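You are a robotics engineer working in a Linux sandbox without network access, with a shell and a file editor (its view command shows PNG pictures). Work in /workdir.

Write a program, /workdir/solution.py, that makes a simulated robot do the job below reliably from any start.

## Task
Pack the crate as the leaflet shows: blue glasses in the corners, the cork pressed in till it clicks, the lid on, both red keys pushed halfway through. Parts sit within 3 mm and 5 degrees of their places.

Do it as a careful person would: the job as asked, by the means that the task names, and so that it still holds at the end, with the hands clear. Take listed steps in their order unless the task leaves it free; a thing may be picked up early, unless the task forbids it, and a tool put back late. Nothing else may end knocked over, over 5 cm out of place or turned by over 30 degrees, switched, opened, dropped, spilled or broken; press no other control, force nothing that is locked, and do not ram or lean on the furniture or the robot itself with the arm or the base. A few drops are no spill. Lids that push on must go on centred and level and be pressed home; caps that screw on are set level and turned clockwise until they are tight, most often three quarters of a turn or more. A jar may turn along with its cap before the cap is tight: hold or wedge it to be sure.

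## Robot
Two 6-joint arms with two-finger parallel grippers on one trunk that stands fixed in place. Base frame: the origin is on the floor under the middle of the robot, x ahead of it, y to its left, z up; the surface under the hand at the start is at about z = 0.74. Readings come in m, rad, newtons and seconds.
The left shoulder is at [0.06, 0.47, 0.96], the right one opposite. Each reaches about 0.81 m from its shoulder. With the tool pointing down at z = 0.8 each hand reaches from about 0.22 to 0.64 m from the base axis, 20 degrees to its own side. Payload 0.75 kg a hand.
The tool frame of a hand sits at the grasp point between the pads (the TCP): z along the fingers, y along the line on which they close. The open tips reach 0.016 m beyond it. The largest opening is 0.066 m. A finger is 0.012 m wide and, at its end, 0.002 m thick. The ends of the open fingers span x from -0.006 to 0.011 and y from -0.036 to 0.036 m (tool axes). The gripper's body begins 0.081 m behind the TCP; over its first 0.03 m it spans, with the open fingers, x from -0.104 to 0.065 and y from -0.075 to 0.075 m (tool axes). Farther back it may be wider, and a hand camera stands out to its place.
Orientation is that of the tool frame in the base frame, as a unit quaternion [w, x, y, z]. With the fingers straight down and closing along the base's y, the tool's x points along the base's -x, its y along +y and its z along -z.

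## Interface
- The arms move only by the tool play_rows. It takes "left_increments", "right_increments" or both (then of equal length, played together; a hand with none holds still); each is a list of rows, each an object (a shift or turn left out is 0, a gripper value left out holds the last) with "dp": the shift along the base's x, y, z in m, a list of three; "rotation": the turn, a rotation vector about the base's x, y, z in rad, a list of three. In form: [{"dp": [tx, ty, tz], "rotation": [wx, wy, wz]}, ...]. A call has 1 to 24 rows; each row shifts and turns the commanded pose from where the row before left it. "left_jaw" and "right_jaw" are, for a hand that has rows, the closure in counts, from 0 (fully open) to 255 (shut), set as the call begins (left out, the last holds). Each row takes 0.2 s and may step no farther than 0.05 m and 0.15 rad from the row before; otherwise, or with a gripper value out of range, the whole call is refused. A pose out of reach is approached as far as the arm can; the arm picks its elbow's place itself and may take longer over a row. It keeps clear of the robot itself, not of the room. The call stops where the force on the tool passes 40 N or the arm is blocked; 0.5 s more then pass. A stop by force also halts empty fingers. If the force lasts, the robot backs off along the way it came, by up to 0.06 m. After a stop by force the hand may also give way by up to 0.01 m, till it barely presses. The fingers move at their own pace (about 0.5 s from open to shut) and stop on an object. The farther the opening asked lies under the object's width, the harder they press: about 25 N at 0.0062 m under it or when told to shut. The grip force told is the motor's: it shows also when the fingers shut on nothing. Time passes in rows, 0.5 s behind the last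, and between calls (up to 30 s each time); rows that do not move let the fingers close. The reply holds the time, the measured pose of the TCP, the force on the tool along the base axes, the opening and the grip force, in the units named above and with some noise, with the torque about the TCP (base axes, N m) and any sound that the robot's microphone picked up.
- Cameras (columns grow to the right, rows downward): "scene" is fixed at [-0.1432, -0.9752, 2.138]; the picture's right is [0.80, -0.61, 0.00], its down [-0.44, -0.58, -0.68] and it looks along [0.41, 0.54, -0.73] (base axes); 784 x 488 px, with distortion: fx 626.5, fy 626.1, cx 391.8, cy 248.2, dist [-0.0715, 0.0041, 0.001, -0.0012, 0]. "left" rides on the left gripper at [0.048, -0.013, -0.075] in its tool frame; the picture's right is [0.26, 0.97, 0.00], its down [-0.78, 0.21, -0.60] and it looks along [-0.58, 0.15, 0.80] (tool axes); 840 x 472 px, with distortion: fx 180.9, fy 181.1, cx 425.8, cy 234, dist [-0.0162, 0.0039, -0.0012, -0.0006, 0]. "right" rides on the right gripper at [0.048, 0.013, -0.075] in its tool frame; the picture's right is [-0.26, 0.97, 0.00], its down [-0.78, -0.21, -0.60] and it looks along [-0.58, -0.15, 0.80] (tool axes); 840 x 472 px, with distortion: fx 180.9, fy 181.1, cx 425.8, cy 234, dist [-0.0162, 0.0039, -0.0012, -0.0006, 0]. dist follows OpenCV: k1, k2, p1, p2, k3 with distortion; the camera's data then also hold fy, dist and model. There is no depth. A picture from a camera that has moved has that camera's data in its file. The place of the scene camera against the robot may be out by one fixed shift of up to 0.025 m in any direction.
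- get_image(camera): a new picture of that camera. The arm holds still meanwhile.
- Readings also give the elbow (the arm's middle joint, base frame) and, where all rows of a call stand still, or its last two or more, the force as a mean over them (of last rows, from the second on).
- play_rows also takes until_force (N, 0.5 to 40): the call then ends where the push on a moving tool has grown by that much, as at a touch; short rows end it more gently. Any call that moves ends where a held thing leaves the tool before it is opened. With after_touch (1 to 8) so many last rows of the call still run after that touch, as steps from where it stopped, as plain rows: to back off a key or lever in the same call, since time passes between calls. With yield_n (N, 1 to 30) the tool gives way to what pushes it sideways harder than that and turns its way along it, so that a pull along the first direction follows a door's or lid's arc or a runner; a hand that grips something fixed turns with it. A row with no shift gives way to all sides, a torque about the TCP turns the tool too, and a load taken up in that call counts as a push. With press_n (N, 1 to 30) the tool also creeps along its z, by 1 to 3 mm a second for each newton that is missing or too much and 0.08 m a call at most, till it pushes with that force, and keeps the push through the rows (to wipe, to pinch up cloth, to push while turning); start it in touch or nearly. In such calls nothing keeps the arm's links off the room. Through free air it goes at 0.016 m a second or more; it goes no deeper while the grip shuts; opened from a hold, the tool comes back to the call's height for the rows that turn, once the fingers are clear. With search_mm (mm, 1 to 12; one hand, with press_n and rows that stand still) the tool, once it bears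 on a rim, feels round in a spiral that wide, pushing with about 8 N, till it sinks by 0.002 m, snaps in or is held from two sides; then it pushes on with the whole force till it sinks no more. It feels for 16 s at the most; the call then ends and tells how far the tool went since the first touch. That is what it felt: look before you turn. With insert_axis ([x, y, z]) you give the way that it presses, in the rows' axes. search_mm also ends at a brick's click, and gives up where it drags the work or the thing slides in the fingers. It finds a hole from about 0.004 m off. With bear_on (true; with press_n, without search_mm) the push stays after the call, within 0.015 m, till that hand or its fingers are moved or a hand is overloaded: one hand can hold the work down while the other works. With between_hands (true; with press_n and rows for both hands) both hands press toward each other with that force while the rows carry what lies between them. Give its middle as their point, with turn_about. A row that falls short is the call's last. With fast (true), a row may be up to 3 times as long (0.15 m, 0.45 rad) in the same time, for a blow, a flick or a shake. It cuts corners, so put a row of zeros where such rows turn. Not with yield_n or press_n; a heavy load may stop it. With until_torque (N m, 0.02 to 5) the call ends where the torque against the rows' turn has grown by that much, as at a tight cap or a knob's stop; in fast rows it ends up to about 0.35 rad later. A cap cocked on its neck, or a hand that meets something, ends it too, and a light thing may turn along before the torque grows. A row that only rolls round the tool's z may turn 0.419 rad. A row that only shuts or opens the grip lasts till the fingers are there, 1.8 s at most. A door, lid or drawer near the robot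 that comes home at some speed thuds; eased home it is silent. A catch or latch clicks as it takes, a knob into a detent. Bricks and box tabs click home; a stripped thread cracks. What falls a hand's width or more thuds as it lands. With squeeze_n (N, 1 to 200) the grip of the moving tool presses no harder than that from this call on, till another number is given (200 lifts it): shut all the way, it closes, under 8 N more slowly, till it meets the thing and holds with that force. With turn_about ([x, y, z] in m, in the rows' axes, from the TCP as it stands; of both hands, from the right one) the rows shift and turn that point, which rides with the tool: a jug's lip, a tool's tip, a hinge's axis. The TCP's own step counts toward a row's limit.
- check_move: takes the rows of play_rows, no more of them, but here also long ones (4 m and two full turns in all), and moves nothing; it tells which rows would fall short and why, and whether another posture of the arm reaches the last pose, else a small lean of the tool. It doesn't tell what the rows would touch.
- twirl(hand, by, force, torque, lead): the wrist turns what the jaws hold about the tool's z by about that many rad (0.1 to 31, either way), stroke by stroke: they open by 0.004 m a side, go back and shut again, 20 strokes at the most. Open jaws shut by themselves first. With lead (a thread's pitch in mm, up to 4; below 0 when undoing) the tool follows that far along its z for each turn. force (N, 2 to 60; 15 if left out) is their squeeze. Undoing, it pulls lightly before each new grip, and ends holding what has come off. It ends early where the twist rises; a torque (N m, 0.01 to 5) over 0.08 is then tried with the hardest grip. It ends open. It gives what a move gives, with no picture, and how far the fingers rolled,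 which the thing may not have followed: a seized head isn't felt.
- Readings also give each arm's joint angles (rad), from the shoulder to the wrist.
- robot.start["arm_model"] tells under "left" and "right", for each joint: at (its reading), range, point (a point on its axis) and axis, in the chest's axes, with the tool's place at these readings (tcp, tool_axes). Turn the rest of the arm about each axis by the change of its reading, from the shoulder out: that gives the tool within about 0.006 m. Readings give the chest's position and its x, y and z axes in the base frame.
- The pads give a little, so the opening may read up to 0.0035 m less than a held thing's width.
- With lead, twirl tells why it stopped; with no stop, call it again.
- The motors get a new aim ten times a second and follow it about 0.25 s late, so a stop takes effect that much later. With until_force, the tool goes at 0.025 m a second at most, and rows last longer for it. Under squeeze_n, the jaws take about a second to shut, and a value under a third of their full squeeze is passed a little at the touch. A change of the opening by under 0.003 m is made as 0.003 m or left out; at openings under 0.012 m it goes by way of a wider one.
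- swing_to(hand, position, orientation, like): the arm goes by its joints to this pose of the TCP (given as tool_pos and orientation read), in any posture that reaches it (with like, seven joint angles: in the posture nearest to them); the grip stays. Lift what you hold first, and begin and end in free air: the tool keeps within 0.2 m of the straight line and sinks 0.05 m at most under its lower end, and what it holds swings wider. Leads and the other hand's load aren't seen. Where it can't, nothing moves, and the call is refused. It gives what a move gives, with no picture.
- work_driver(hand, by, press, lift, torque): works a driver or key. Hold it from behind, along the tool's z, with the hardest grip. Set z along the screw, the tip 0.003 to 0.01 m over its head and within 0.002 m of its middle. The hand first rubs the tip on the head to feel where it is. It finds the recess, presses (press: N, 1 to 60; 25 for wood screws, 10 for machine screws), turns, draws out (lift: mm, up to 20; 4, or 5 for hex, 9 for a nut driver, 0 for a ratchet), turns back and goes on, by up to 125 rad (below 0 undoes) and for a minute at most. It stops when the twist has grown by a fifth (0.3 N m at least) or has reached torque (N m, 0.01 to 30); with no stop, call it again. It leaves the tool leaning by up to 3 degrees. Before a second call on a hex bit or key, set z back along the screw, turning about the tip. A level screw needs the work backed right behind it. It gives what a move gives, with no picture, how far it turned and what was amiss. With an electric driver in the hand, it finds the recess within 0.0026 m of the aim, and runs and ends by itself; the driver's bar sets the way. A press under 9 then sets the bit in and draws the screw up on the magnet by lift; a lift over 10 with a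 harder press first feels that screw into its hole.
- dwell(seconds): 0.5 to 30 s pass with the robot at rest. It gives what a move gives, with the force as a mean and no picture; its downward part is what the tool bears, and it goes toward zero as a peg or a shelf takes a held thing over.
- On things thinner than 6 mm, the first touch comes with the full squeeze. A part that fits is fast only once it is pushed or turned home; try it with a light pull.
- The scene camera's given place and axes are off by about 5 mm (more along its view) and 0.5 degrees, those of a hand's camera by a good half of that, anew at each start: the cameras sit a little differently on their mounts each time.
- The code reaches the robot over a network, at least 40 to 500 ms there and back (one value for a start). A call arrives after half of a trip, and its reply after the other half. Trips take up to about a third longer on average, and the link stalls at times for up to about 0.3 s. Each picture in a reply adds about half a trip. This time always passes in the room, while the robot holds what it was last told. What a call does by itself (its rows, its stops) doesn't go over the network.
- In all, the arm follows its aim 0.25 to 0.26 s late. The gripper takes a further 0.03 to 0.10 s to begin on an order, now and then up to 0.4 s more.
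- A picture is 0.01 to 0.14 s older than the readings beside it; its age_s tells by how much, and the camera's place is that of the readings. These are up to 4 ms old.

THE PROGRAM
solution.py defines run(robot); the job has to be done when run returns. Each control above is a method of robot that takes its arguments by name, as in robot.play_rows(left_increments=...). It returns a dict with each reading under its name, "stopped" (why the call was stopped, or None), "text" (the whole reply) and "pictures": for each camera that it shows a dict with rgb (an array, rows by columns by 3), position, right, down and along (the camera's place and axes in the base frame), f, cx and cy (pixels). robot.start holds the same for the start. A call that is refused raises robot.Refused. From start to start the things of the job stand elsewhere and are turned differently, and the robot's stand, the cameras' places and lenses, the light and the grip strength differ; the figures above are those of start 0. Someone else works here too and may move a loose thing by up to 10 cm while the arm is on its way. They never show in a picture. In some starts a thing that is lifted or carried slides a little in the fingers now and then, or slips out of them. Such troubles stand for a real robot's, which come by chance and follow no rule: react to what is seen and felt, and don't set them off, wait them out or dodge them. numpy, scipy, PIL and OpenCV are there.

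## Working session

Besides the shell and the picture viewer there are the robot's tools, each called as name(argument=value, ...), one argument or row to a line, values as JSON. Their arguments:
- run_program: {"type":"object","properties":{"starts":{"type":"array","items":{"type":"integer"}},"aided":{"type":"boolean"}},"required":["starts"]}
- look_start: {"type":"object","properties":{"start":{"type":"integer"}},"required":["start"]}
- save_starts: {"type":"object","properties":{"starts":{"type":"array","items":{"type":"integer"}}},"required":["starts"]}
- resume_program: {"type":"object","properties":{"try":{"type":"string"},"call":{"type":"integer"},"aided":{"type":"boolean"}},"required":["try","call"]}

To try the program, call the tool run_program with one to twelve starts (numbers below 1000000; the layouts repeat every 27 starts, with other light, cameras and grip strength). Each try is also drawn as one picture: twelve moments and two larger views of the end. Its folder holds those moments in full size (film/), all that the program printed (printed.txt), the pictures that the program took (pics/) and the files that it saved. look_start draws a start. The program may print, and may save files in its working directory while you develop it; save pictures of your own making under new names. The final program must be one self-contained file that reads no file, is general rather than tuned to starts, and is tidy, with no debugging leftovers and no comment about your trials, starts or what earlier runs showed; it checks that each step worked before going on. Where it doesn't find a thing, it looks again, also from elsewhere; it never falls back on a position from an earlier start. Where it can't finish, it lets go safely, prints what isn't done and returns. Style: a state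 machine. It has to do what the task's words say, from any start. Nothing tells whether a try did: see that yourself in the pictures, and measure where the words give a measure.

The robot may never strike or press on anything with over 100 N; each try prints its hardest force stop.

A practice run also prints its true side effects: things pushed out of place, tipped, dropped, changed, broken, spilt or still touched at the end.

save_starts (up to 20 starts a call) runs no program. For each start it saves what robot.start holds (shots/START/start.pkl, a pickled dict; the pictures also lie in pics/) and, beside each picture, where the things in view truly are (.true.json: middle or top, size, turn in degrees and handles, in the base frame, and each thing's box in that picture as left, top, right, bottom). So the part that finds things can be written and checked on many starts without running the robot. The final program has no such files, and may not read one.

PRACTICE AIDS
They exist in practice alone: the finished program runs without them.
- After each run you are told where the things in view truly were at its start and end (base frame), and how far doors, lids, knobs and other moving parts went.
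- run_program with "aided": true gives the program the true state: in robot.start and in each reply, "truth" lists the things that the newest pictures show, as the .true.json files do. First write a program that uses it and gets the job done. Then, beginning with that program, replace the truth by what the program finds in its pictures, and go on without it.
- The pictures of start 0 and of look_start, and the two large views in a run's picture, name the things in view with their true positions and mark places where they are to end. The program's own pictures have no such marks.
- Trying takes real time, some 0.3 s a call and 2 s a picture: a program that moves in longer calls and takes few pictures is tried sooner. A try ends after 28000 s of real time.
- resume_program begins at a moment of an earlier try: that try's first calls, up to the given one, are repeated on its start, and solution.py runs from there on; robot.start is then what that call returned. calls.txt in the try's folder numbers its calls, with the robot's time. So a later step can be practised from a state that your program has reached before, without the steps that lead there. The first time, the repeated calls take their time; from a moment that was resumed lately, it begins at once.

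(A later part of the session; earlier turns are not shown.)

```bash
cd /workdir; cat src/d_models.py src/e_arm.py src/f_calib.py
```

```text
# ---------------------------------------------------------------- the things, in millimetres

FLOOR, WALL_TOP, POST_SHOULDER, LID_TOP, POST_TOP = 7.5, 51.0, 81.0, 89.0, 115.7
PITCH, TENON, CORK_SEAT = 55.0, 94.5, 49.2
BOARD, RAIL_TOP, RACK_SLOTS, TRAY_FLOOR = 8.0, 22.7, -11.6 + 34 * np.arange(4), 4.0


def crate_shape():
    """Origin under its middle; the posts stand on its y axis."""
    wall, chamfer, hole = WALL_TOP, POST_TOP - 4.2, 106.3
    solids = [box((-90, 90), (-90, 90), (0, FLOOR))]
    edges = stack(rectangle(90, 90, 0), rectangle(90, 90, wall)) + stack(rectangle(81, 81, FLOOR), rectangle(81, 81, wall))
    for a, b in product((-1, 1), repeat=2):
        for at in (b * PITCH / 2 - 1.9, b * PITCH / 2 + 1.9):
            edges += [((81 * a, at, 10), (81 * a, at, 46)), ((at, 81 * a, 10), (at, 81 * a, 46))]
        near, far = (30 * a, 90 * b), (30 * a, 99 * b)
        edges += loop([(*far, 0), (*far, POST_SHOULDER), (*near, POST_SHOULDER), (*near, wall)])[:3]
        for y in (90 * b, 99 * b):
            edges += [((15 * a, y, POST_SHOULDER), (30 * a, y, POST_SHOULDER)), ((15 * a, y, POST_SHOULDER), (15 * a, y, chamfer))]
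    for b in (-1, 1):
        post, top = (90 * b, 99 * b), rectangle(13, 2.5, POST_TOP, (0, TENON * b))
        solids += [box((-90, 90), (81 * b, 90 * b), (0, wall)), box((81 * b, 90 * b), (-90, 90), (0, wall)),
                   box((-30, 30), post, (0, POST_SHOULDER)), box((-15, 15), post, (0, LID_TOP)),
                   box((-15, -6.4), post, (0, chamfer)), box((6.4, 15), post, (0, chamfer)),
                   [*box((-15, 15), post, (hole, chamfer)), *top]]
        edges += loop(top) + [((-30, 99 * b, 0), (30, 99 * b, 0))]
        for y in post:
            edges += loop([(-6.4, y, LID_TOP), (6.4, y, LID_TOP), (6.4, y, hole), (-6.4, y, hole)]) + [((-15, y, chamfer), (15, y, chamfer))]
    return Shape(solids, edges)


def divider_shape(slots_up):
    """Origin under its middle; it runs along its y axis."""
    half = [(23.8, 42), (25.7, 35), (25.7, 20.5), (29.3, 20.5), (29.3, 35), (31.2, 42), (81.5, 42), (84, 35), (84, 7), (81.5, 0)]
    profile = [(y, z if slots_up else 42 - z) for y, z in half + [(-y, z) for y, z in half[::-1]]]
    faces = [[(x, y, z) for y, z in profile] for x in (-1.5, 1.5)]
    return Shape([faces[0] + faces[1]], loop(faces[0]) + loop(faces[1]))


def rack_shape():
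    """Origin under the middle of its board; the rails run along its y axis."""
    solids, edges = [box((-103.5, 103.5), (-109, 109), (0, BOARD))], stack(rectangle(103.5, 109, 0), rectangle(103.5, 109, BOARD))
    for x, b in product(RACK_SLOTS, (-1, 1)):
        solids.append(box((x + 2.4 * b, x + 8 * b), (-70, 70), (BOARD, RAIL_TOP)))
        edges += loop(rectangle(2.8, 70, RAIL_TOP, (x + 5.2 * b, 0))) + [((x + 8 * b, -70, BOARD), (x + 8 * b, 70, BOARD))]
    return Shape(solids, edges)


def lid_shape():
    """Origin under its middle; the slots lie on its y axis."""
    edges = stack(rectangle(90.2, 112.2, 0), rectangle(90.2, 112.2, 7.8)) + stack(rectangle(49.8, 8.8, 8), rectangle(49.6, 8.6, 33.6))
    for b in (-1, 1):
        edges += loop(rectangle(15.8, 5.2, 7.8, (0, TENON * b)))
    return Shape([box((-90, 90), (-112, 112), (0, 7.8)), box((-49.6, 49.6), (-8.6, 8.6), (0, 33.6))], edges)


def key_shape():
    """Origin at its middle; it runs along its y axis."""
    loops = [[(a * x, y, b * z) for a, b in ((1, 1), (-1, 1), (-1, -1), (1, -1))]
             for x, y, z in ((4, -27, 6), (6, -20, 8), (6, 20, 8), (4, 27, 6))]
    return Shape([np.concatenate(loops)], stack(*loops))


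def leaflet_shape():
    """Origin at the middle of its foot; it leans back along its x axis."""
    sheet = [(height * np.sin(0.5), y, 1 + height * np.cos(0.5)) for y, height in ((-210, 0), (210, 0), (210, 297), (-210, 297))]
    return Shape([sheet + [(145, y, z) for y in (-210, 210) for z in (0, 260)]], loop(sheet))


def joined(parts):
    """One shape of several, each with a pose."""
    return Shape([apply(pose, corners) / MM for shape, pose in parts for corners in shape.corners],
                 np.concatenate([apply(pose, shape.edges) / MM for shape, pose in parts]))


CRATE, RACK, LID, KEY, LEAFLET = crate_shape(), rack_shape(), lid_shape(), key_shape(), leaflet_shape()
STAND = Shape([box((80, 183), (-620, 620), (0, 96))])  # the front of the block that carries the arms
TRAY = Shape([box((70 * a, 73 * a), (-140, 140), (0, 12)) for a in (-1, 1)] + [box((-73, 73), (137 * a, 140 * a), (0, 12)) for a in (-1, 1)]
             + [box((-73, 73), (-140, 140), (0, TRAY_FLOOR))])
SLOTS_UP, SLOTS_DOWN = divider_shape(True), divider_shape(False)
FLASK = Round([[(23.3, 0), (23.3, 34.5), (12.4, 46)], [(12.4, 46), (12.4, 57.2)]], [(23.3, 0), (23.3, 34.5), (12.4, 57.2), (9.4, 57.2)])
CORKED = Round([[(23.3, 0), (23.3, 34.5), (12.4, 46)], [(12.4, 46), (12.4, 69.2)]], [(23.3, 0), (23.3, 34.5), (12.4, 57.2), (12.4, 69.2)])
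CORK_RUNS = [(8, 0), (8.8, 8)], [(12.4, 8), (12.4, 20)]
CORK, CORK_PLUG, CORK_HEAD = Round(CORK_RUNS, [(8, 0), (12.4, 8), (12.4, 20)]), Round(CORK_RUNS[:1], []), Round(CORK_RUNS[1:], [])
GLASS = Round([[(18, 0), (21.2, 70)]], [(21.2, 70), (18.9, 70), (15, 7.8), (18, 0)], opaque=False)

FINGER_POINTS = np.array([
    (10.8, -0.3, 14.8), (-1.1, -0.4, 15.1), (-23.7, 5.7, -48.4), (8.5, 1.8, 14.7), (19.3, 24.2, -38.4), (2.3, 1.5, -2.5),
    (-16.6, 6.6, -56.0), (10.4, 5.6, -43.8), (15.0, 7.1, -56.0), (18.8, 7.8, -59.0), (18.8, 7.8, -70.4), (19.2, 25.9, -59.1),
    (19.0, 26.1, -70.4), (-18.1, 7.1, -60.0), (-18.1, 7.0, -70.5), (12.0, 7.6, -62.3), (0.2, 7.4, -62.3), (-11.4, 7.2, -62.3)])
KNUCKLE = np.array([(24 + 6.5 * np.cos(a), y, -52.5 + 7 * np.sin(a)) for a in np.arange(10) * np.pi / 5 for y in (7, 26.5)])
BLADE = np.array([*box((-1.5, 11), (0, 2), (15.5,)), (21.5, 5, -38), (21.5, 25, -38), (-26, 6, -50), *box((-32,), (9, 26), (-52,)),
                  *box((-22, 21), (8, 26), (-72,))])
PAD = np.array([5, 0, 12]) * MM
HAND_BODY = Shape([box((-24, 18), (-76, 76), (-98, -70)), box((-42, 31), (-25, 25), (-145, -90)), box((18, 66), (-24, 24), (-94, -71)),
                   [*box((-112, -42), (-23, 23), (-140,)), (-112, 23, -100), (-112, -23, -100), *box((-100, -58), (-23, 23), (-94,))],
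                   box((-36, 36), (-36, 36), (-225, -145))])


def both_fingers(points, opening):
    """The points of the finger on the +y side, and their mirror image, at an opening in metres."""
    points = np.asarray(points, float) + (0, opening / MM / 2, 0)
    return [points, points * (1, -1, 1)]


def finger_marks(points=FINGER_POINTS):
    """The fingers' edges and screw holes that their own camera sees."""
    edges = [points[[a, b]] for a, b in ((0, 1), (1, 2), (3, 4), (5, 6), (5, 7), (6, 8), (9, 10), (11, 12), (13, 14))]
    return edges + [edge for centre in points[15:] for edge in loop(centre + circle(1.15, 0, 6)[:, [0, 2, 1]])]


@lru_cache(maxsize=None)
def fingers(millimetres):
    """Both fingers at an opening, as solids."""
    return Shape(both_fingers(BLADE, millimetres * MM) + both_fingers(KNUCKLE, millimetres * MM))


def marked_fingers(opening, points=FINGER_POINTS):
    """Both fingers at an opening, with the marks by which the camera's mounting is measured."""
    solids = both_fingers(KNUCKLE * (0.95, 1, 1), opening) + both_fingers(box((-17, 19), (8.6, 25), (-70, -60)), opening)
    return Shape(solids, np.concatenate(both_fingers(finger_marks(points), opening)))
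# ---------------------------------------------------------------- arms

SHOULDER = np.array([0.06, 0.47, 0.96])
UPPER_ARM, ELBOW_OFFSET, FOREARM, WRIST = 0.30594, 0.1974, 0.3, 0.1997
JOINT_LOW = np.array([-3.0, -1.7, 0.3, -2.6, 0.15, -3.0])
JOINT_HIGH = np.array([3.0, 1.205, 3.0, 2.6, 2.1, 3.0])
TURNABOUT = np.array([1, 1, 3, 2, 2, 2]) * MM
STIFFNESS = np.array([240, 240, 200, 140, 140, 100])
FULL_OPENING = 0.066
FLICK = np.array([0, 0, 0, 0, 0, 0.017])  # more than the dead band of the robot's own solver, which then solves anew


def about_z(angle):
    c, s = np.cos(angle), np.sin(angle)
    return np.array([[c, -s, 0], [s, c, 0], [0, 0, 1]])


def about_y(angle):
    c, s = np.cos(angle), np.sin(angle)
    return np.array([[c, 0, s], [0, 1, 0], [-s, 0, c]])


def pointing(heading, lean=0.0, roll=0.0):
    """Tool axes: fingers down, leaning towards the heading, then rolled about themselves."""
    return about_z(heading) @ about_y(np.pi - lean) @ about_z(roll)


class Arm:
    """One arm. It takes and gives true poses; the motors' readings and soft joints stay inside."""

    def __init__(self, robot, hand):
        self.robot, self.hand = robot, hand
        self.side = 1 if hand == "left" else -1
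        self.shoulder = SHOULDER * (1, self.side, 1)
        self.signs = np.array([-1, 1, 1, -1, 1, -1]) if hand == "left" else np.ones(6)
        self.errors = np.zeros(9)
        axes = np.array([[0.256 * self.side, 0.96666, 0], [-0.7759, 0.20527 * self.side, -0.5965], [-0.5765, 0.1531 * self.side, 0.8026]])
        self.mount = frame((0.048, -0.013 * self.side, -0.075), turn(turn_of(axes.T)))
        self.learnt = np.zeros((2, 6))
        self.slack = np.zeros(6)
        self.aim = self.view = self.other = None
        self.calls = 0  # since the robot's aim was last known exactly; it drifts a little with each
        self.heard, self.gentle = "", False
        self._read(robot.start)

    # -- kinematics

    def _forward(self, joints):
        waist = about_z(joints[0])
        forearm = waist @ about_y(joints[1] + joints[2])
        axes = forearm @ about_z(joints[3]) @ about_y(joints[4]) @ about_z(joints[5])
        upper = waist @ about_y(joints[1] + ELBOW_OFFSET)[:, 2]
        return frame(self.shoulder + UPPER_ARM * upper + FOREARM * forearm[:, 2] + WRIST * axes[:, 2], axes)

    def _jacobian(self, joints, point=(0, 0, 0)):
        here = self._forward(joints) @ frame(point)
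        return np.array([difference(self._forward(joints + step) @ frame(point), here) for step in np.eye(6) * 1e-5]).T / 1e-5

    def pose_at(self, joints, errors=None):
        """The tool's true pose at these readings; `errors` are joint offsets and the stand's shift."""
        errors = self.errors if errors is None else errors
        return shifted(self._forward(joints + errors[:6]), errors[6:])

    @property
    def pose(self):
        return self.pose_at(self.joints)

    def stretch(self, pose):
        """Distance from the shoulder to the wrist."""
        return size(pose[:3, 3] - WRIST * pose[:3, 2] - self.shoulder - self.errors[6:])

    def solve(self, pose, reach=0.603):
        """The readings at which the tool truly has this pose, or None."""
        wrist = pose[:3, 3] - WRIST * pose[:3, 2] - self.shoulder - self.errors[6:]
        span = size(wrist)
        if not 0.12 < span < reach:
            return None
        waist, slope = np.arctan2(wrist[1], wrist[0]), np.arccos(wrist[2] / span)
        upper = slope - np.arccos((UPPER_ARM**2 + span**2 - FOREARM**2) / (2 * UPPER_ARM * span)) - ELBOW_OFFSET
        fore = slope + np.arccos((FOREARM**2 + span**2 - UPPER_ARM**2) / (2 * FOREARM * span))
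        rest = (about_z(waist) @ about_y(fore)).T @ pose[:3, :3]
        angles = np.arctan2(rest[1, 2], rest[0, 2]), np.arccos(np.clip(rest[2, 2], -1, 1)), np.arctan2(rest[2, 1], -rest[2, 0])
        joints = np.array([waist, upper, fore - upper, *angles]) - self.errors[:6]
        return joints if (joints > JOINT_LOW).all() and (joints < JOINT_HIGH).all() else None

    def strain(self, pose):
        """How awkward a pose is: 0 for an easy one, infinite for one out of reach."""
        joints, stretch = self.solve(pose, 0.6), self.stretch(pose)
        if joints is None or stretch < 0.27 or joints[4] < 0.25 or abs(joints[3]) > 2.4 or abs(joints[5]) > 2.8:
            return np.inf
        excess = [(stretch - 0.56) / 0.025, (0.38 - stretch) / 0.05, (0.9 - joints[4]) / 0.4, (abs(joints[5]) - 1.6) / 1.0]
        return (np.clip(excess, 0, None) ** 2).sum()

    def heading(self, point):
        return np.arctan2(point[1] - self.shoulder[1], point[0] - self.shoulder[0])

    # -- soft joints

    def _read(self, reply):
        joints = np.delete(reply[self.hand + "_joint angles"], 2) * self.signs
        miss = reply[self.hand + "_tool_pos"] - self._forward(joints)[:3, 3]
        self.joints = joints + np.linalg.pinv(self._jacobian(joints)[:3], 0.05) @ miss
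        self.opening = reply[self.hand + "_grip_width"]
        self.force = np.array(reply[self.hand + "_force"])
        self.heard += str(reply.get("heard") or "")
        self.reply = reply

    def _call(self, control, **arguments):
        """Uses a control of the robot. Its reply tells of both arms."""
        reply = control(**arguments)
        self._read(reply)
        self.other._read(reply)

    def _lag(self, joints, slack):
        """How far the aim must lead each joint; `slack` is -1 or 1 for a joint that moves that way."""
        forearm = FOREARM * np.sin(joints[1] + joints[2])
        wrist = UPPER_ARM * np.sin(joints[1] + ELBOW_OFFSET) + forearm
        back = np.array([-2.7, -3.6 - 85 * wrist, -6.6 - 25 * forearm, -2.5, -5, -3]) * MM + self.learnt[0]
        ahead = np.array([2.9, 8 - 25 * wrist, 1, 2.3, 1, 3.2]) * MM + self.learnt[1]
        return (back + ahead) / 2 + slack * (ahead - back) / 2

    def _send(self, aims, **options):
        """Plays the aims as rows, split where one would be too long."""
        rows = []
        for aim in aims:
            step = difference(self._forward(aim), self._forward(self.aim))
            count = int(max(size(step[:3]) / 0.049, size(step[3:]) / 0.147)) + 1
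            rows += [{"dp": (step[:3] / count).tolist(), "rotation": (step[3:] / count).tolist()}] * count
            self.aim = aim
        for first in range(0, len(rows), 24):
            self._call(self.robot.play_rows, **{self.hand + "_increments": rows[first:first + 24]}, **options)
            self.calls += 1
            if self.reply["stopped"]:
                self.slack = np.zeros(6)
                self.aim = self.joints + self._lag(self.joints, self.slack)
                raise Trouble(f"the {self.hand} arm was stopped: {self.reply['stopped']}")

    def follow(self, path, free=True):
        """Goes along a list of readings, leading each joint by its lag."""
        before, aims, travel = self.joints, [], np.zeros(6)
        extra = self.aim - before - self._lag(before, self.slack)
        for joints in path:
            step = joints - before
            travel = np.where(step * travel < 0, 0, travel) + step
            slack = (self.slack + step / TURNABOUT).clip(-1, 1)
            if not aims and abs(slack - self.slack)[1] > 0.7:
                aims += [before + self._lag(before, 0.85 * slack) + extra] * 2
            extra = extra * np.exp(-abs(step) / 0.04)
            self.slack, before = slack, joints
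            aims.append(joints + self._lag(joints, slack) + extra)
        self._send(aims + aims[-1:])
        self.short = size(difference(self.pose_at(path[-1]), self.pose)[:3])
        if self.short > 0.025:
            self.swing(self.joints)
            raise Trouble(f"the {self.hand} arm fell short")
        if free and abs(travel[1]) > 0.05:
            self.learnt[int(travel[1] > 0), 1] += 0.4 * np.clip(path[-1][1] - self.joints[1], -0.02, 0.02)

    def straight(self, pose, pace, sag=0.0):
        """Readings every `pace` on the straight way to a pose, or None. `sag` lowers all of it, to bear on what lies beneath."""
        here, step = shifted(self.pose, -sag * EZ), difference(pose, self.pose)
        count = int(max(size(step[:3]) / pace, size(step[3:]) / (5 * pace))) + 1
        path = [self.solve(stepped(here, step * (k + 1) / count), 0.6055) for k in range(count)]
        return None if any(joints is None for joints in path) else path

    def line(self, pose, pace=0.015, free=True, sag=0.0):
        path = self.straight(pose, pace, sag)
        if not path:
            raise Trouble(f"the {self.hand} arm cannot go straight there")
        self.follow(path, free)

    def sweep(self, start, goal):
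        """Readings on the way between two sets of them, eased at both ends."""
        step = difference(self.pose_at(goal), self.pose_at(start))
        count = int(max(size(step[:3]) / 0.028, size(step[3:]) / 0.1, size(goal - start) / 0.13)) + 2
        share = np.arange(1, count + 1) / count
        return list(start + np.outer(share - np.sin(2 * np.pi * share) / 14, goal - start))

    def creep(self, pose, point, across=0.9 * MM, lever=0.03):
        """Comes down onto a pose in small steps, unless held up, while the wrist takes out the sideways miss at a point of the tool."""
        scale, owed = np.array([1, 1, 0.1]), 0
        for _ in range(12):
            here = self.pose @ frame(point)
            miss = difference(pose @ frame(point), here)
            if miss[2] > -1.2 * MM and size(miss[:2]) + lever * abs(miss[5]) < across or owed > 8 * MM:
                break
            slopes = self._jacobian(self.joints + self.errors[:6], point)
            onward = np.r_[miss[:2] * (size(miss[:2]) > 3 * MM), np.clip(miss[2] + 0.8 * MM, -2.5 * MM, 0), 0, 0, 0]
            step = np.linalg.solve(slopes.T @ slopes + 0.02**2 * np.eye(6), slopes.T @ onward)
            wrist, wanted = slopes[[0, 1, 5], 3:] * scale[:, None], (miss - onward)[[0, 1, 5]] * scale
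            step[3:] += 0.6 * np.linalg.solve(wrist.T @ wrist + 0.03**2 * np.eye(3), wrist.T @ wanted).clip(-0.02, 0.02)
            aim = self.aim + step
            self._send([aim - FLICK, aim, aim])
            owed = max(owed + apply(self.pose, point)[2] - here[2, 3] - onward[2], 0)
            across += 0.05 * MM

    def press(self, force, point):
        """Bears straight down at a point of the tool for a moment."""
        rest = self.aim
        give = -force * self._jacobian(self.joints + self.errors[:6], point)[2] / STIFFNESS
        self._send([rest + give * share for share in (*np.arange(1, 9) / 8, 1, 1, 1, 0.6, 0.3, 0, 0)])

    def swing(self, joints):
        """Lets the robot swing the arm through free air, which also makes its aim known."""
        aim = joints + self._lag(joints, 0)
        pose, like = self._forward(aim), np.insert(aim * self.signs, 2, 0)
        quaternion = np.roll(Rotation.from_matrix(pose[:3, :3]).as_quat(), 1)
        self._call(self.robot.swing_to, hand=self.hand, position=pose[:3, 3].tolist(), orientation=quaternion.tolist(), like=like.tolist())
        self.aim, self.slack, self.calls = aim, np.zeros(6), 0

    def jaws(self, opening, gently=False):
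        options = {self.hand + "_jaw": int(np.clip(round(255 * (1 - opening / FULL_OPENING)), 0, 255))}
        if gently != self.gentle:
            options["squeeze_n"], self.gentle = 10 if gently else 200, gently
        self._send([self.aim] * (8 if gently else 4), **options)

    def grips(self, width):
        return max(width - 4.5 * MM, 0.6 * MM) < self.opening < width + 3.5 * MM and self.reply[self.hand + "_finger_force"] > 3

    # -- camera

    def look(self):
        self.view = self.place_view(View(self.robot.get_image(camera=self.hand)["pictures"][self.hand]), self.joints, self.opening)
        return self.view

    def place_view(self, view, joints, opening):
        """Gives a view its camera's pose, as far as the arm's errors are known by now."""
        view.arm, view.joints, view.opening = self, joints, opening
        view.pose = self.pose_at(joints) @ self.mount
        view.screens = [(fingers(round(opening / MM)), inverse(self.mount))]
        return view
# ---------------------------------------------------------------- calibration

Sighting = namedtuple("Sighting", "arm joints seen root landmark")


def refit(sights, spread, starts, reaches=(6, 3, 2.5)):
    """The best edge fit of a hunt's sights from several starting points."""
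    def scene(x):
        return [(view, shape, outer @ nudge(x) @ inner, others) for view, shape, outer, inner, others in sights]
    fits = [Fit(scene, spread, start).refine(reaches[:-1]) for start in starts]
    return max(fits, key=lambda fit: fit.support).refine(reaches[-1:])


def measure_mount(arm, views):
    """Finds where the camera truly sits on the gripper, from the fingers in its pictures."""
    shape = marked_fingers(arm.opening)
    for view in views:
        view.screens = []
    sights = [(view, shape, inverse(arm.mount), np.eye(4), ()) for view in views]
    spread = np.r_[[3 * MM] * 3, [0.25 * DEG] * 3]
    fit = refit(sights, spread, hunt(sights, spread)[[0, 4, 12]])
    if fit.support > 0.45:
        lopsided = np.array([0.25 * MM, -0.35 * MM * arm.side, 0, -0.05 * DEG * arm.side, -0.2 * DEG, 0])
        arm.mount = nudge(lopsided) @ inverse(nudge(fit.x)) @ arm.mount
    return fit


class Calibration:
    """Finds both arms' joint offsets from their pictures of things that stand level and still."""

    SPREAD = np.r_[np.array([1, 1, 1, 4, 4, 4]) * DEG, [10 * MM] * 3]

    def __init__(self, arms):
        self.arms, self.sightings, self.landmarks = arms, [], []

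    def locate(self, view, shape, pose, spread, tint=None, others=()):
        """A sighting's numbers: the shape's pose in the camera's axes, and the root of its weight."""
        pivot = inverse(view.arm.mount)
        sights = [(view, shape, pivot, inverse(view.pose @ pivot) @ pose, others)]
        fit = refit(sights, 2 * spread + np.r_[[4 * MM] * 3, [2 * DEG] * 3], hunt(sights, spread, tint)[[0, 8]])
        floor = np.diag(np.r_[[0.4 * MM] * 3, [0.1 * DEG] * 3] ** 2)
        root = np.linalg.cholesky(np.linalg.inv(fit.covariance + floor)).T
        return nudge(fit.x) @ sights[0][3], root, fit

    def add(self, view, seen, root):
        """Enters a sighting of the newest landmark."""
        self.sightings.append(Sighting(view.arm, view.joints, seen, root, len(self.landmarks) - 1))
        self.solve()

    def solve(self):
        arms = list(self.arms)

        def places(x):
            return [stepped(pose, [*step[:2], 0, 0, 0, step[2]]) for pose, step in zip(self.landmarks, x[18:].reshape(-1, 3))]

        def misses(x):
            poses = places(x)
            errors = {arm: x[9 * k:9 * k + 9] for k, arm in enumerate(arms)}
            gaps = [s.root @ difference(inverse(s.arm.pose_at(s.joints, errors[s.arm])) @ poses[s.landmark] @ inverse(s.seen), np.eye(4))
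                    for s in self.sightings]
            return np.r_[np.ravel(gaps), x[:18] / np.tile(self.SPREAD, 2), x[18:]]

        start = np.r_[arms[0].errors, arms[1].errors, np.zeros(3 * len(self.landmarks))]
        result = least_squares(misses, start, x_scale=0.01, loss="soft_l1", f_scale=2.0, max_nfev=15)
        self.landmarks = places(result.x)
        for k, arm in enumerate(arms):
            arm.errors = result.x[9 * k:9 * k + 9]
```

```bash
cd /workdir; cat src/g_world.py
```

```text
# ---------------------------------------------------------------- what stands on the table

WOOD, BROWN = Tint(29, 14, 0.27, 0.12), Tint(19, 18, 0.14, 0.08)
RED, GREEN, BLUE, ORANGE = Tint(3, 11, 0.38, 0.15), Tint(130, 22, 0.3, 0.1), Tint(228, 22, 0.25, 0.15), Tint(22, 14, 0.42, 0.25)


def resting(shape, degrees):
    """The pose in which a shape, tipped about its y axis, touches a level top with its middle over the origin."""
    pose = frame(rotation=about_y(degrees * DEG))
    return shifted(pose, -apply(pose, shape.middle) * (1, 1, 0) - apply(pose, shape.vertices)[:, 2].min() * EZ)


def is_tipped(pose):
    return bool(tilt_of(pose) > 25 * DEG)


def is_inverted(pose):
    return bool(tilt_of(pose) > 155 * DEG)


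def nearest_alike(kind, pose, like):
    """Of the poses that fill a place, the one turned most nearly like another."""
    angle = yaw_of(inverse(pose) @ like)
    return pose @ flat(0, 0, 0, angle - wrap(angle, kind.period) if kind.period else angle)


def squared(kind, pose):
    """Of the poses that look the same, one that is upright or tipped about its y axis."""
    if kind.shape is KEY and pose[2, 2] < 0:
        pose = pose @ frame(rotation=about_y(np.pi))
    downward = frame(rotation=about_y(np.pi if is_inverted(pose) else np.pi / 2))
    return nearest_alike(kind, pose, downward) if is_tipped(pose) else pose


class Kind:
    """A sort of thing. `period` is the turn after which it looks the same, 0 if round; `tips` are the tilts at which it can lie.

    `proof` is the share of its edges that must show for it to count as found, and the share of its tint that it then needs.
    `doubles` are the turns about its middle by which a fit may be wrong and still look nearly right.
    """

    def __init__(self, name, shape, tint, period, tips=(), wobble=0.7 * DEG, proof=(0.44, 0.52), tight=False, doubles=((180, 0, 0),)):
        self.name, self.shape, self.tint, self.period = name, shape, tint, period
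        self.wobble, self.proof, self.tight = wobble, proof, tight
        self.spread = np.array([7 * MM, 7 * MM, 2.5 * MM, wobble, wobble, 6 * DEG if period else 0.1 * DEG])
        self.rests = [resting(shape, degrees) for degrees in (0, *tips)]
        self.doubles = [frame(shape.middle, turn(np.array(degrees) * DEG)) @ frame(-shape.middle) for degrees in doubles]

    def tinted(self, match):
        """Whether a match has enough of the tint; the better its edges, the less will do."""
        return match.tint > max(self.proof[1] - 1.3 * (match.support - self.proof[0]), 0.3)

    def guesses(self, pose):
        return [pose] + [squared(self, pose @ double) for double in self.doubles]


class Kinds:
    crate = Kind("crate", CRATE, WOOD, np.pi, doubles=[(0, 0, 90)])
    rack = Kind("rack", RACK, WOOD, 2 * np.pi, doubles=[(0, 0, 90), (0, 0, 180), (0, 0, -90)])
    stand = Kind("stand", STAND, None, 2 * np.pi)
    tray = Kind("tray", TRAY, None, np.pi)
    leaflet = Kind("leaflet", LEAFLET, None, 2 * np.pi)
    slots_up = Kind("divider with its slots up", SLOTS_UP, None, np.pi, [45, 90], 2 * DEG, (0.63, 0), tight=True)
    slots_down = Kind("divider with its slots down", SLOTS_DOWN, None, np.pi, [45, 90], 2 * DEG, (0.63, 0), tight=True)
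    flask = Kind("flask", FLASK, GREEN, 0, [90], 8 * DEG)
    corked = Kind("corked flask", CORKED, GREEN, 0, [90], 4 * DEG)
    cork = Kind("cork", CORK, BROWN, 0, [61, 90], 4 * DEG, (0.63, 0.7))
    blue = Kind("blue glass", GLASS, BLUE, 0, [87.4])
    orange = Kind("orange glass", GLASS, ORANGE, 0, [87.4])
    lid = Kind("lid", LID, WOOD, np.pi, proof=(0.58, 0.4), tight=True, doubles=[(0, 0, 90)])
    key = Kind("key", KEY, RED, np.pi, [90], 7 * DEG, (0.6, 0.8), doubles=[(0, 90, 0)])


Part = namedtuple("Part", "shape pose")


class Thing:
    """One thing, at a pose relative to what carries it: an arm, another thing or the room."""

    def __init__(self, kind, local, parent=None):
        self.kind, self.shape, self.local, self.parent = kind, kind.shape, local, parent
        self.grasp = self.origin = None  # how and where it was last taken
        self.place = None  # the place in the crate that it fills

    @property
    def pose(self):
        return self.local if self.parent is None else self.parent.pose @ self.local

    @property
    def middle(self):
        return apply(self.pose, self.shape.middle)

    @property
    def tight(self):
        """Whether it sits in the slots of another thing."""
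        return self.kind.tight and isinstance(self.parent, Thing) and tilt_of(self.local) < 6 * DEG

    def put(self, pose, parent=None):
        self.local, self.parent = pose if parent is None else inverse(parent.pose) @ pose, parent


def gap(shape, pose, other, other_pose, most):
    """The distance between two shapes, up to `most`."""
    between = inverse(pose) @ other_pose
    if size(apply(between, other.middle) - shape.middle) < shape.radius + other.radius + most:
        for solid, points in ((shape, apply(between, other.wire)), (other, apply(inverse(between), shape.wire))):
            points = points[((points > solid.low - most) & (points < solid.high + most)).all(1)]
            if len(points):
                most = min(most, solid.distance(points).min())
    return most


def foot(shape, pose):
    """The height of a shape's lowest point."""
    return apply(pose, shape.vertices)[:, 2].min()


def shown(view, shape, pose, others):
    """The share of a shape that a view shows."""
    return view.shows(apply(inverse(view.pose) @ pose, shape.cloud[0]), in_view(view, others)).mean()


def in_view(view, things):
    """Things as shapes with poses in a camera's axes."""
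    back = inverse(view.pose)
    return [(thing.shape, back @ thing.pose) for thing in things]


def paleness(view, seen, others):
    """From -1 to 1, whether a cork's plug looks paler than its head, as it should; 0 where one of them is hidden."""
    lights = []
    for part, cover in ((CORK_PLUG, CORK_HEAD), (CORK_HEAD, CORK_PLUG)):
        points = apply(seen, part.cloud[0])
        points = points[view.shows(points, [*others, (cover, seen)])]
        if len(points) < 8:
            return 0.0
        lights.append(view.sample(view.project(points)[None]).mean())
    return np.clip((lights[0] / (lights[1] + 1e-3) - 1.8) / 0.3, -1, 1)


def novelty(view, shape, seen, others):
    """The share of a shape's edges that a view shows, leaving out those that other shapes account for."""
    trace = Trace(view, shape, seen, others, 3.0)
    if trace.count < 3:
        return 0.0
    trace.search(seen, 2)
    weights = trace.pull(np.zeros(trace.count), 0.8)[1]
    for other, pose in others:
        known = Trace(view, other, pose, others, 2.0) if gap(shape, seen, other, pose, 0.1) < 0.1 else None
        if known and known.count:
            known.locate(pose)
            apart = trace.origin[:, None] - known.origin
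            along = (abs((apart * known.normal).sum(2)) < 1.5) & (abs(trace.tangent @ known.tangent.T) > 0.9)
            weights[(along & (np.linalg.norm(apart, axis=2) < 3)).any(1)] = 0
    return weights.sum() / trace.weight.sum()


Match = namedtuple("Match", "pose support tint count views paleness")


def merit(match):
    return match.support * min(match.tint + 0.3, 1) + 0.25 * match.paleness


class Chart(Picture):
    """The table seen from straight above, pieced together from views."""

    CELL, CORNER, CELLS = 3 * MM, np.array([0.15, -0.66]), (250, 440)

    def __init__(self, views, level=TABLE + 16 * MM):
        self.level, self.places = level, self.CORNER + self.CELL * np.moveaxis(np.indices(self.CELLS), 0, -1)
        points = np.dstack([self.places, np.full(self.CELLS, level)]).reshape(-1, 3)
        colour, total = np.full((len(points), 3), 5e-7), np.full(len(points), 1e-6)
        for view in views:
            seen = apply(inverse(view.pose), points)
            weight = ((view.pose[2, 3] - level) / (seen * seen).sum(1)) ** 4
            good = weight > 0.5
            good[good] = np.concatenate([view.shows(some) for some in np.array_split(seen[good], 8)])
            colour += (weight * good)[:, None] * view.sample(view.project(seen).reshape(*self.CELLS, 2)).reshape(-1, 3)
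            total += weight * good
        super().__init__((colour / total[:, None]).reshape(*self.CELLS, 3).astype(np.float32))

    def footprint(self, points, middle, cells):
        """The outline of points, filled, in a picture whose corner lies at `middle` less half its size."""
        image = np.zeros(cells, np.uint8)
        corners = ((points[:, :2] - middle) / self.CELL + np.array(cells) // 2)[:, ::-1]
        cv2.fillConvexPoly(image, cv2.convexHull((corners * 16).round().astype(np.int32)), 255, cv2.LINE_AA, 4)
        return image.astype(np.float32) / 255

    def seeds(self, kind, rest, taken, count, over=()):
        """Poses at which the chart has the kind's tint and outline: away from the taken things, and over some others."""
        yaws = np.arange(0, np.pi if is_tipped(rest) else kind.period + 1e-9, 10 * DEG)
        free = (np.linalg.norm(abs(self.places) - SHOULDER[:2], axis=2) < 0.7 + 2 * kind.shape.radius).astype(np.float32)
        for thing in (*taken, *over):
            covered = self.footprint(apply(thing.pose, thing.shape.vertices), self.places[self.CELLS[0] // 2, self.CELLS[1] // 2], self.CELLS)
            free *= covered if thing in over else 1 - covered
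        stain, grain, scores = self.stain(kind.tint or WOOD) * free, self.grain(0.7) * free[..., None], []
        vivid = 0.4 if kind.tint is BROWN else 1
        for yaw in yaws:
            inner = self.footprint(apply(flat(0, 0, 0, yaw) @ rest, kind.shape.vertices), 0, [2 * int(kind.shape.radius / self.CELL) + 13] * 2)
            outer = cv2.dilate(inner, np.ones((9, 9))) - cv2.dilate(inner, np.ones((3, 3)))
            rim = Picture(np.dstack([inner] * 3)).grain(0.7)
            rim = rim / np.linalg.norm(rim, axis=2).sum()
            scores.append(cv2.filter2D(stain, -1, vivid * (inner / inner.sum() - 0.6 * vivid * outer / outer.sum()))
                          + sum(cv2.filter2D(grain[..., k], -1, 1.5 * rim[..., k]) for k in range(2)))
        scores, seeds = np.array(scores), []
        while len(seeds) < count and scores.max() > 0.3 * vivid:
            k, row, column = np.unravel_index(scores.argmax(), scores.shape)
            seeds.append(flat(*self.places[row, column], yaw=yaws[k]) @ rest)
            near = np.linalg.norm(self.places - self.places[row, column], axis=2) < 0.8 * kind.shape.radius
            scores[:, near] = 0
        return seeds


class World:
    """The things that have been found."""

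    def __init__(self):
        self.things = [Thing(Kinds.stand, flat(0, 0))]

    def all(self, *kinds):
        return [thing for thing in self.things if thing.kind in kinds]

    def one(self, kind):
        return next(iter(self.all(kind)), None)

    def add(self, kind, pose, parent=None):
        self.things.append(Thing(kind, pose, parent))
        return self.things[-1]

    def apart_from(self, *things):
        return [thing for thing in self.things if thing not in things]

    def load(self, arm):
        return next((thing for thing in self.things if thing.parent is arm), None)

    def missing(self, places):
        """How many things of each kind have yet to be found for these places, the largest kinds first."""
        kinds = sorted({place.kind for place in places}, key=lambda kind: (-kind.shape.radius, kind.name))
        counts = {kind: sum(place.kind is kind for place in places) - sum(not thing.place for thing in self.all(kind)) for kind in kinds}
        return {kind: count for kind, count in counts.items() if count > 0}

    def under(self, point):
        """The crate or the rack, if a point lies over it."""
        return next((base for base in self.all(Kinds.crate, Kinds.rack) if (abs(apply(inverse(base.pose), point)[:2]) < base.shape.high[:2]).all()), None)

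    def whole(self, thing, without=None):
        """A thing and those that sit tightly in it, and a kind for what they make together."""
        group = [thing] + [other for other in self.things if other.parent is thing and other.tight and other is not without]
        kind = copy(thing.kind)
        if group[1:]:
            kind.shape = joined([(thing.shape, np.eye(4))] + [(other.shape, other.local) for other in group[1:]])
        return group, kind

    def match(self, kind, pose, views, spread, others, most=4):
        """Fits a thing near a pose to the views that show it best."""
        centre = frame(apply(pose, kind.shape.middle))
        sights = []
        for view in views:
            back, share = inverse(view.pose), shown(view, kind.shape, pose, others)
            if share > 0.15:
                sight = view, kind.shape, back @ centre, inverse(centre) @ pose, in_view(view, others)
                sights.append((share / size(centre[:3, 3] - view.pose[:3, 3]) ** 2, sight))
        sights = [sight for _, sight in sorted(sights, key=lambda entry: -entry[0])[:most]]
        if not sights:
            return Match(pose, 0.0, 0.0, 0, [], 0.0)
        fit = refit(sights, 1.5 * spread, hunt(sights, spread, kind.tint, 300)[[0, 6]], (4, 2.5, 2))
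        pose = centre @ nudge(fit.x) @ inverse(centre) @ pose
        tint, sights = 1.0, [(view, outer @ nudge(fit.x) @ inner, around) for view, _, outer, inner, around in sights]
        if kind.tint:
            patches = [(Patch(view, kind.shape, kind.tint, seen, around), seen) for view, seen, around in sights]
            tint = np.average([patch.means(seen[None])[0][0] for patch, seen in patches], weights=[patch.share + 1e-6 for patch, _ in patches])
        pale = paleness(*sights[0]) if kind.shape is CORK and tilt_of(pose) > 135 * DEG else 0.0
        return Match(pose, fit.support, tint, fit.count, [view for view, _, _ in sights], pale)

    def tumbled(self, kind, middle, views, others):
        """Matches of a small thing about a point, in every way that it can lie on its side."""
        spread = np.repeat([4 * MM, 10 * DEG], 3)
        poses = [flat(0, 0, 0, yaw) @ rest for rest in kind.rests[1:] for yaw in np.arange(8) * np.pi / 4]
        matches = [self.match(kind, shifted(pose, middle - apply(pose, kind.shape.middle)), views, spread, others) for pose in poses]
        return [self.match(kind, match.pose, views, spread / 2, others) for match in sorted(matches, key=merit)[-4:]]

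    def evidence(self, kind, match):
        """The share of a match's edges that show and are not those of known things; 0 if it floats or cuts into something."""
        space = min([foot(kind.shape, match.pose) - TABLE] + [gap(kind.shape, match.pose, other.shape, other.pose, 0.02) for other in self.things])
        shares = (novelty(view, kind.shape, inverse(view.pose) @ match.pose, in_view(view, self.things)) for view in match.views[:2])
        return np.mean(list(shares)) if -6 * MM < space < 10 * MM else 0.0

    def candidates(self, kind, chart, views, count, others, rough=False):
        """Matches of an upright kind apart from other things, best first. Rough views are uncalibrated, and used singly."""
        big, most, matches = kind.shape.radius > 0.05, 1 if rough else 4, []
        taken = [thing for thing in others if (big or thing.kind not in (Kinds.rack, Kinds.tray)) and not isinstance(thing.parent, Arm)]
        spread = kind.spread + rough * np.array([6 * MM, 6 * MM, 5 * MM, 2.5 * DEG, 2.5 * DEG, 0])
        for seed in chart.seeds(kind, kind.rests[0], taken, count) if kind.tint else ():
            seed[2, 3] += TRAY_FLOOR * MM * (kind.shape is GLASS) + BOARD * MM * (not big and bool(self.under(seed[:3, 3])))
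            matches += [self.match(kind, guess, views, spread, others, most) for guess in (kind.guesses(seed) if kind.period else [seed])]
        for factor in (1, 0.5) if matches and big else ():
            matches += [self.match(kind, guess, views, factor * spread, others, most) for guess in kind.guesses(max(matches, key=merit).pose)]
        return sorted(matches, key=merit, reverse=True)

    def fallen(self, kind, chart, views, count):
        """Matches of a kind that lies anyhow, at about the chart's level, and shows well."""
        ground, matches = chart.level - 16 * MM, []
        taken = [thing for thing in self.things if thing.kind is kind or foot(thing.shape, thing.pose) < chart.level < thing.middle[2] - 4 * MM]
        for rest in kind.rests:
            for seed in chart.seeds(kind, rest, taken, count, self.all(Kinds.crate) if ground > TABLE + MM else ()):
                seed[2, 3] += ground - TABLE + 4 * MM
                for guess in [seed, seed @ inverse(rest) @ flat(0, 0, 0, np.pi) @ rest] if is_tipped(rest) else kind.guesses(seed):
                    match = self.match(kind, guess, views, np.repeat([8 * MM, 12 * DEG], 3), self.things)
                    matches.append(self.match(kind, match.pose, views, np.repeat([3 * MM, 4 * DEG], 3), self.things))
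        return [match for match in matches if match.count > 90 and match.tint > 0.7
                and max(shown(view, kind.shape, match.pose, self.things) for view in match.views) > 0.6]
```

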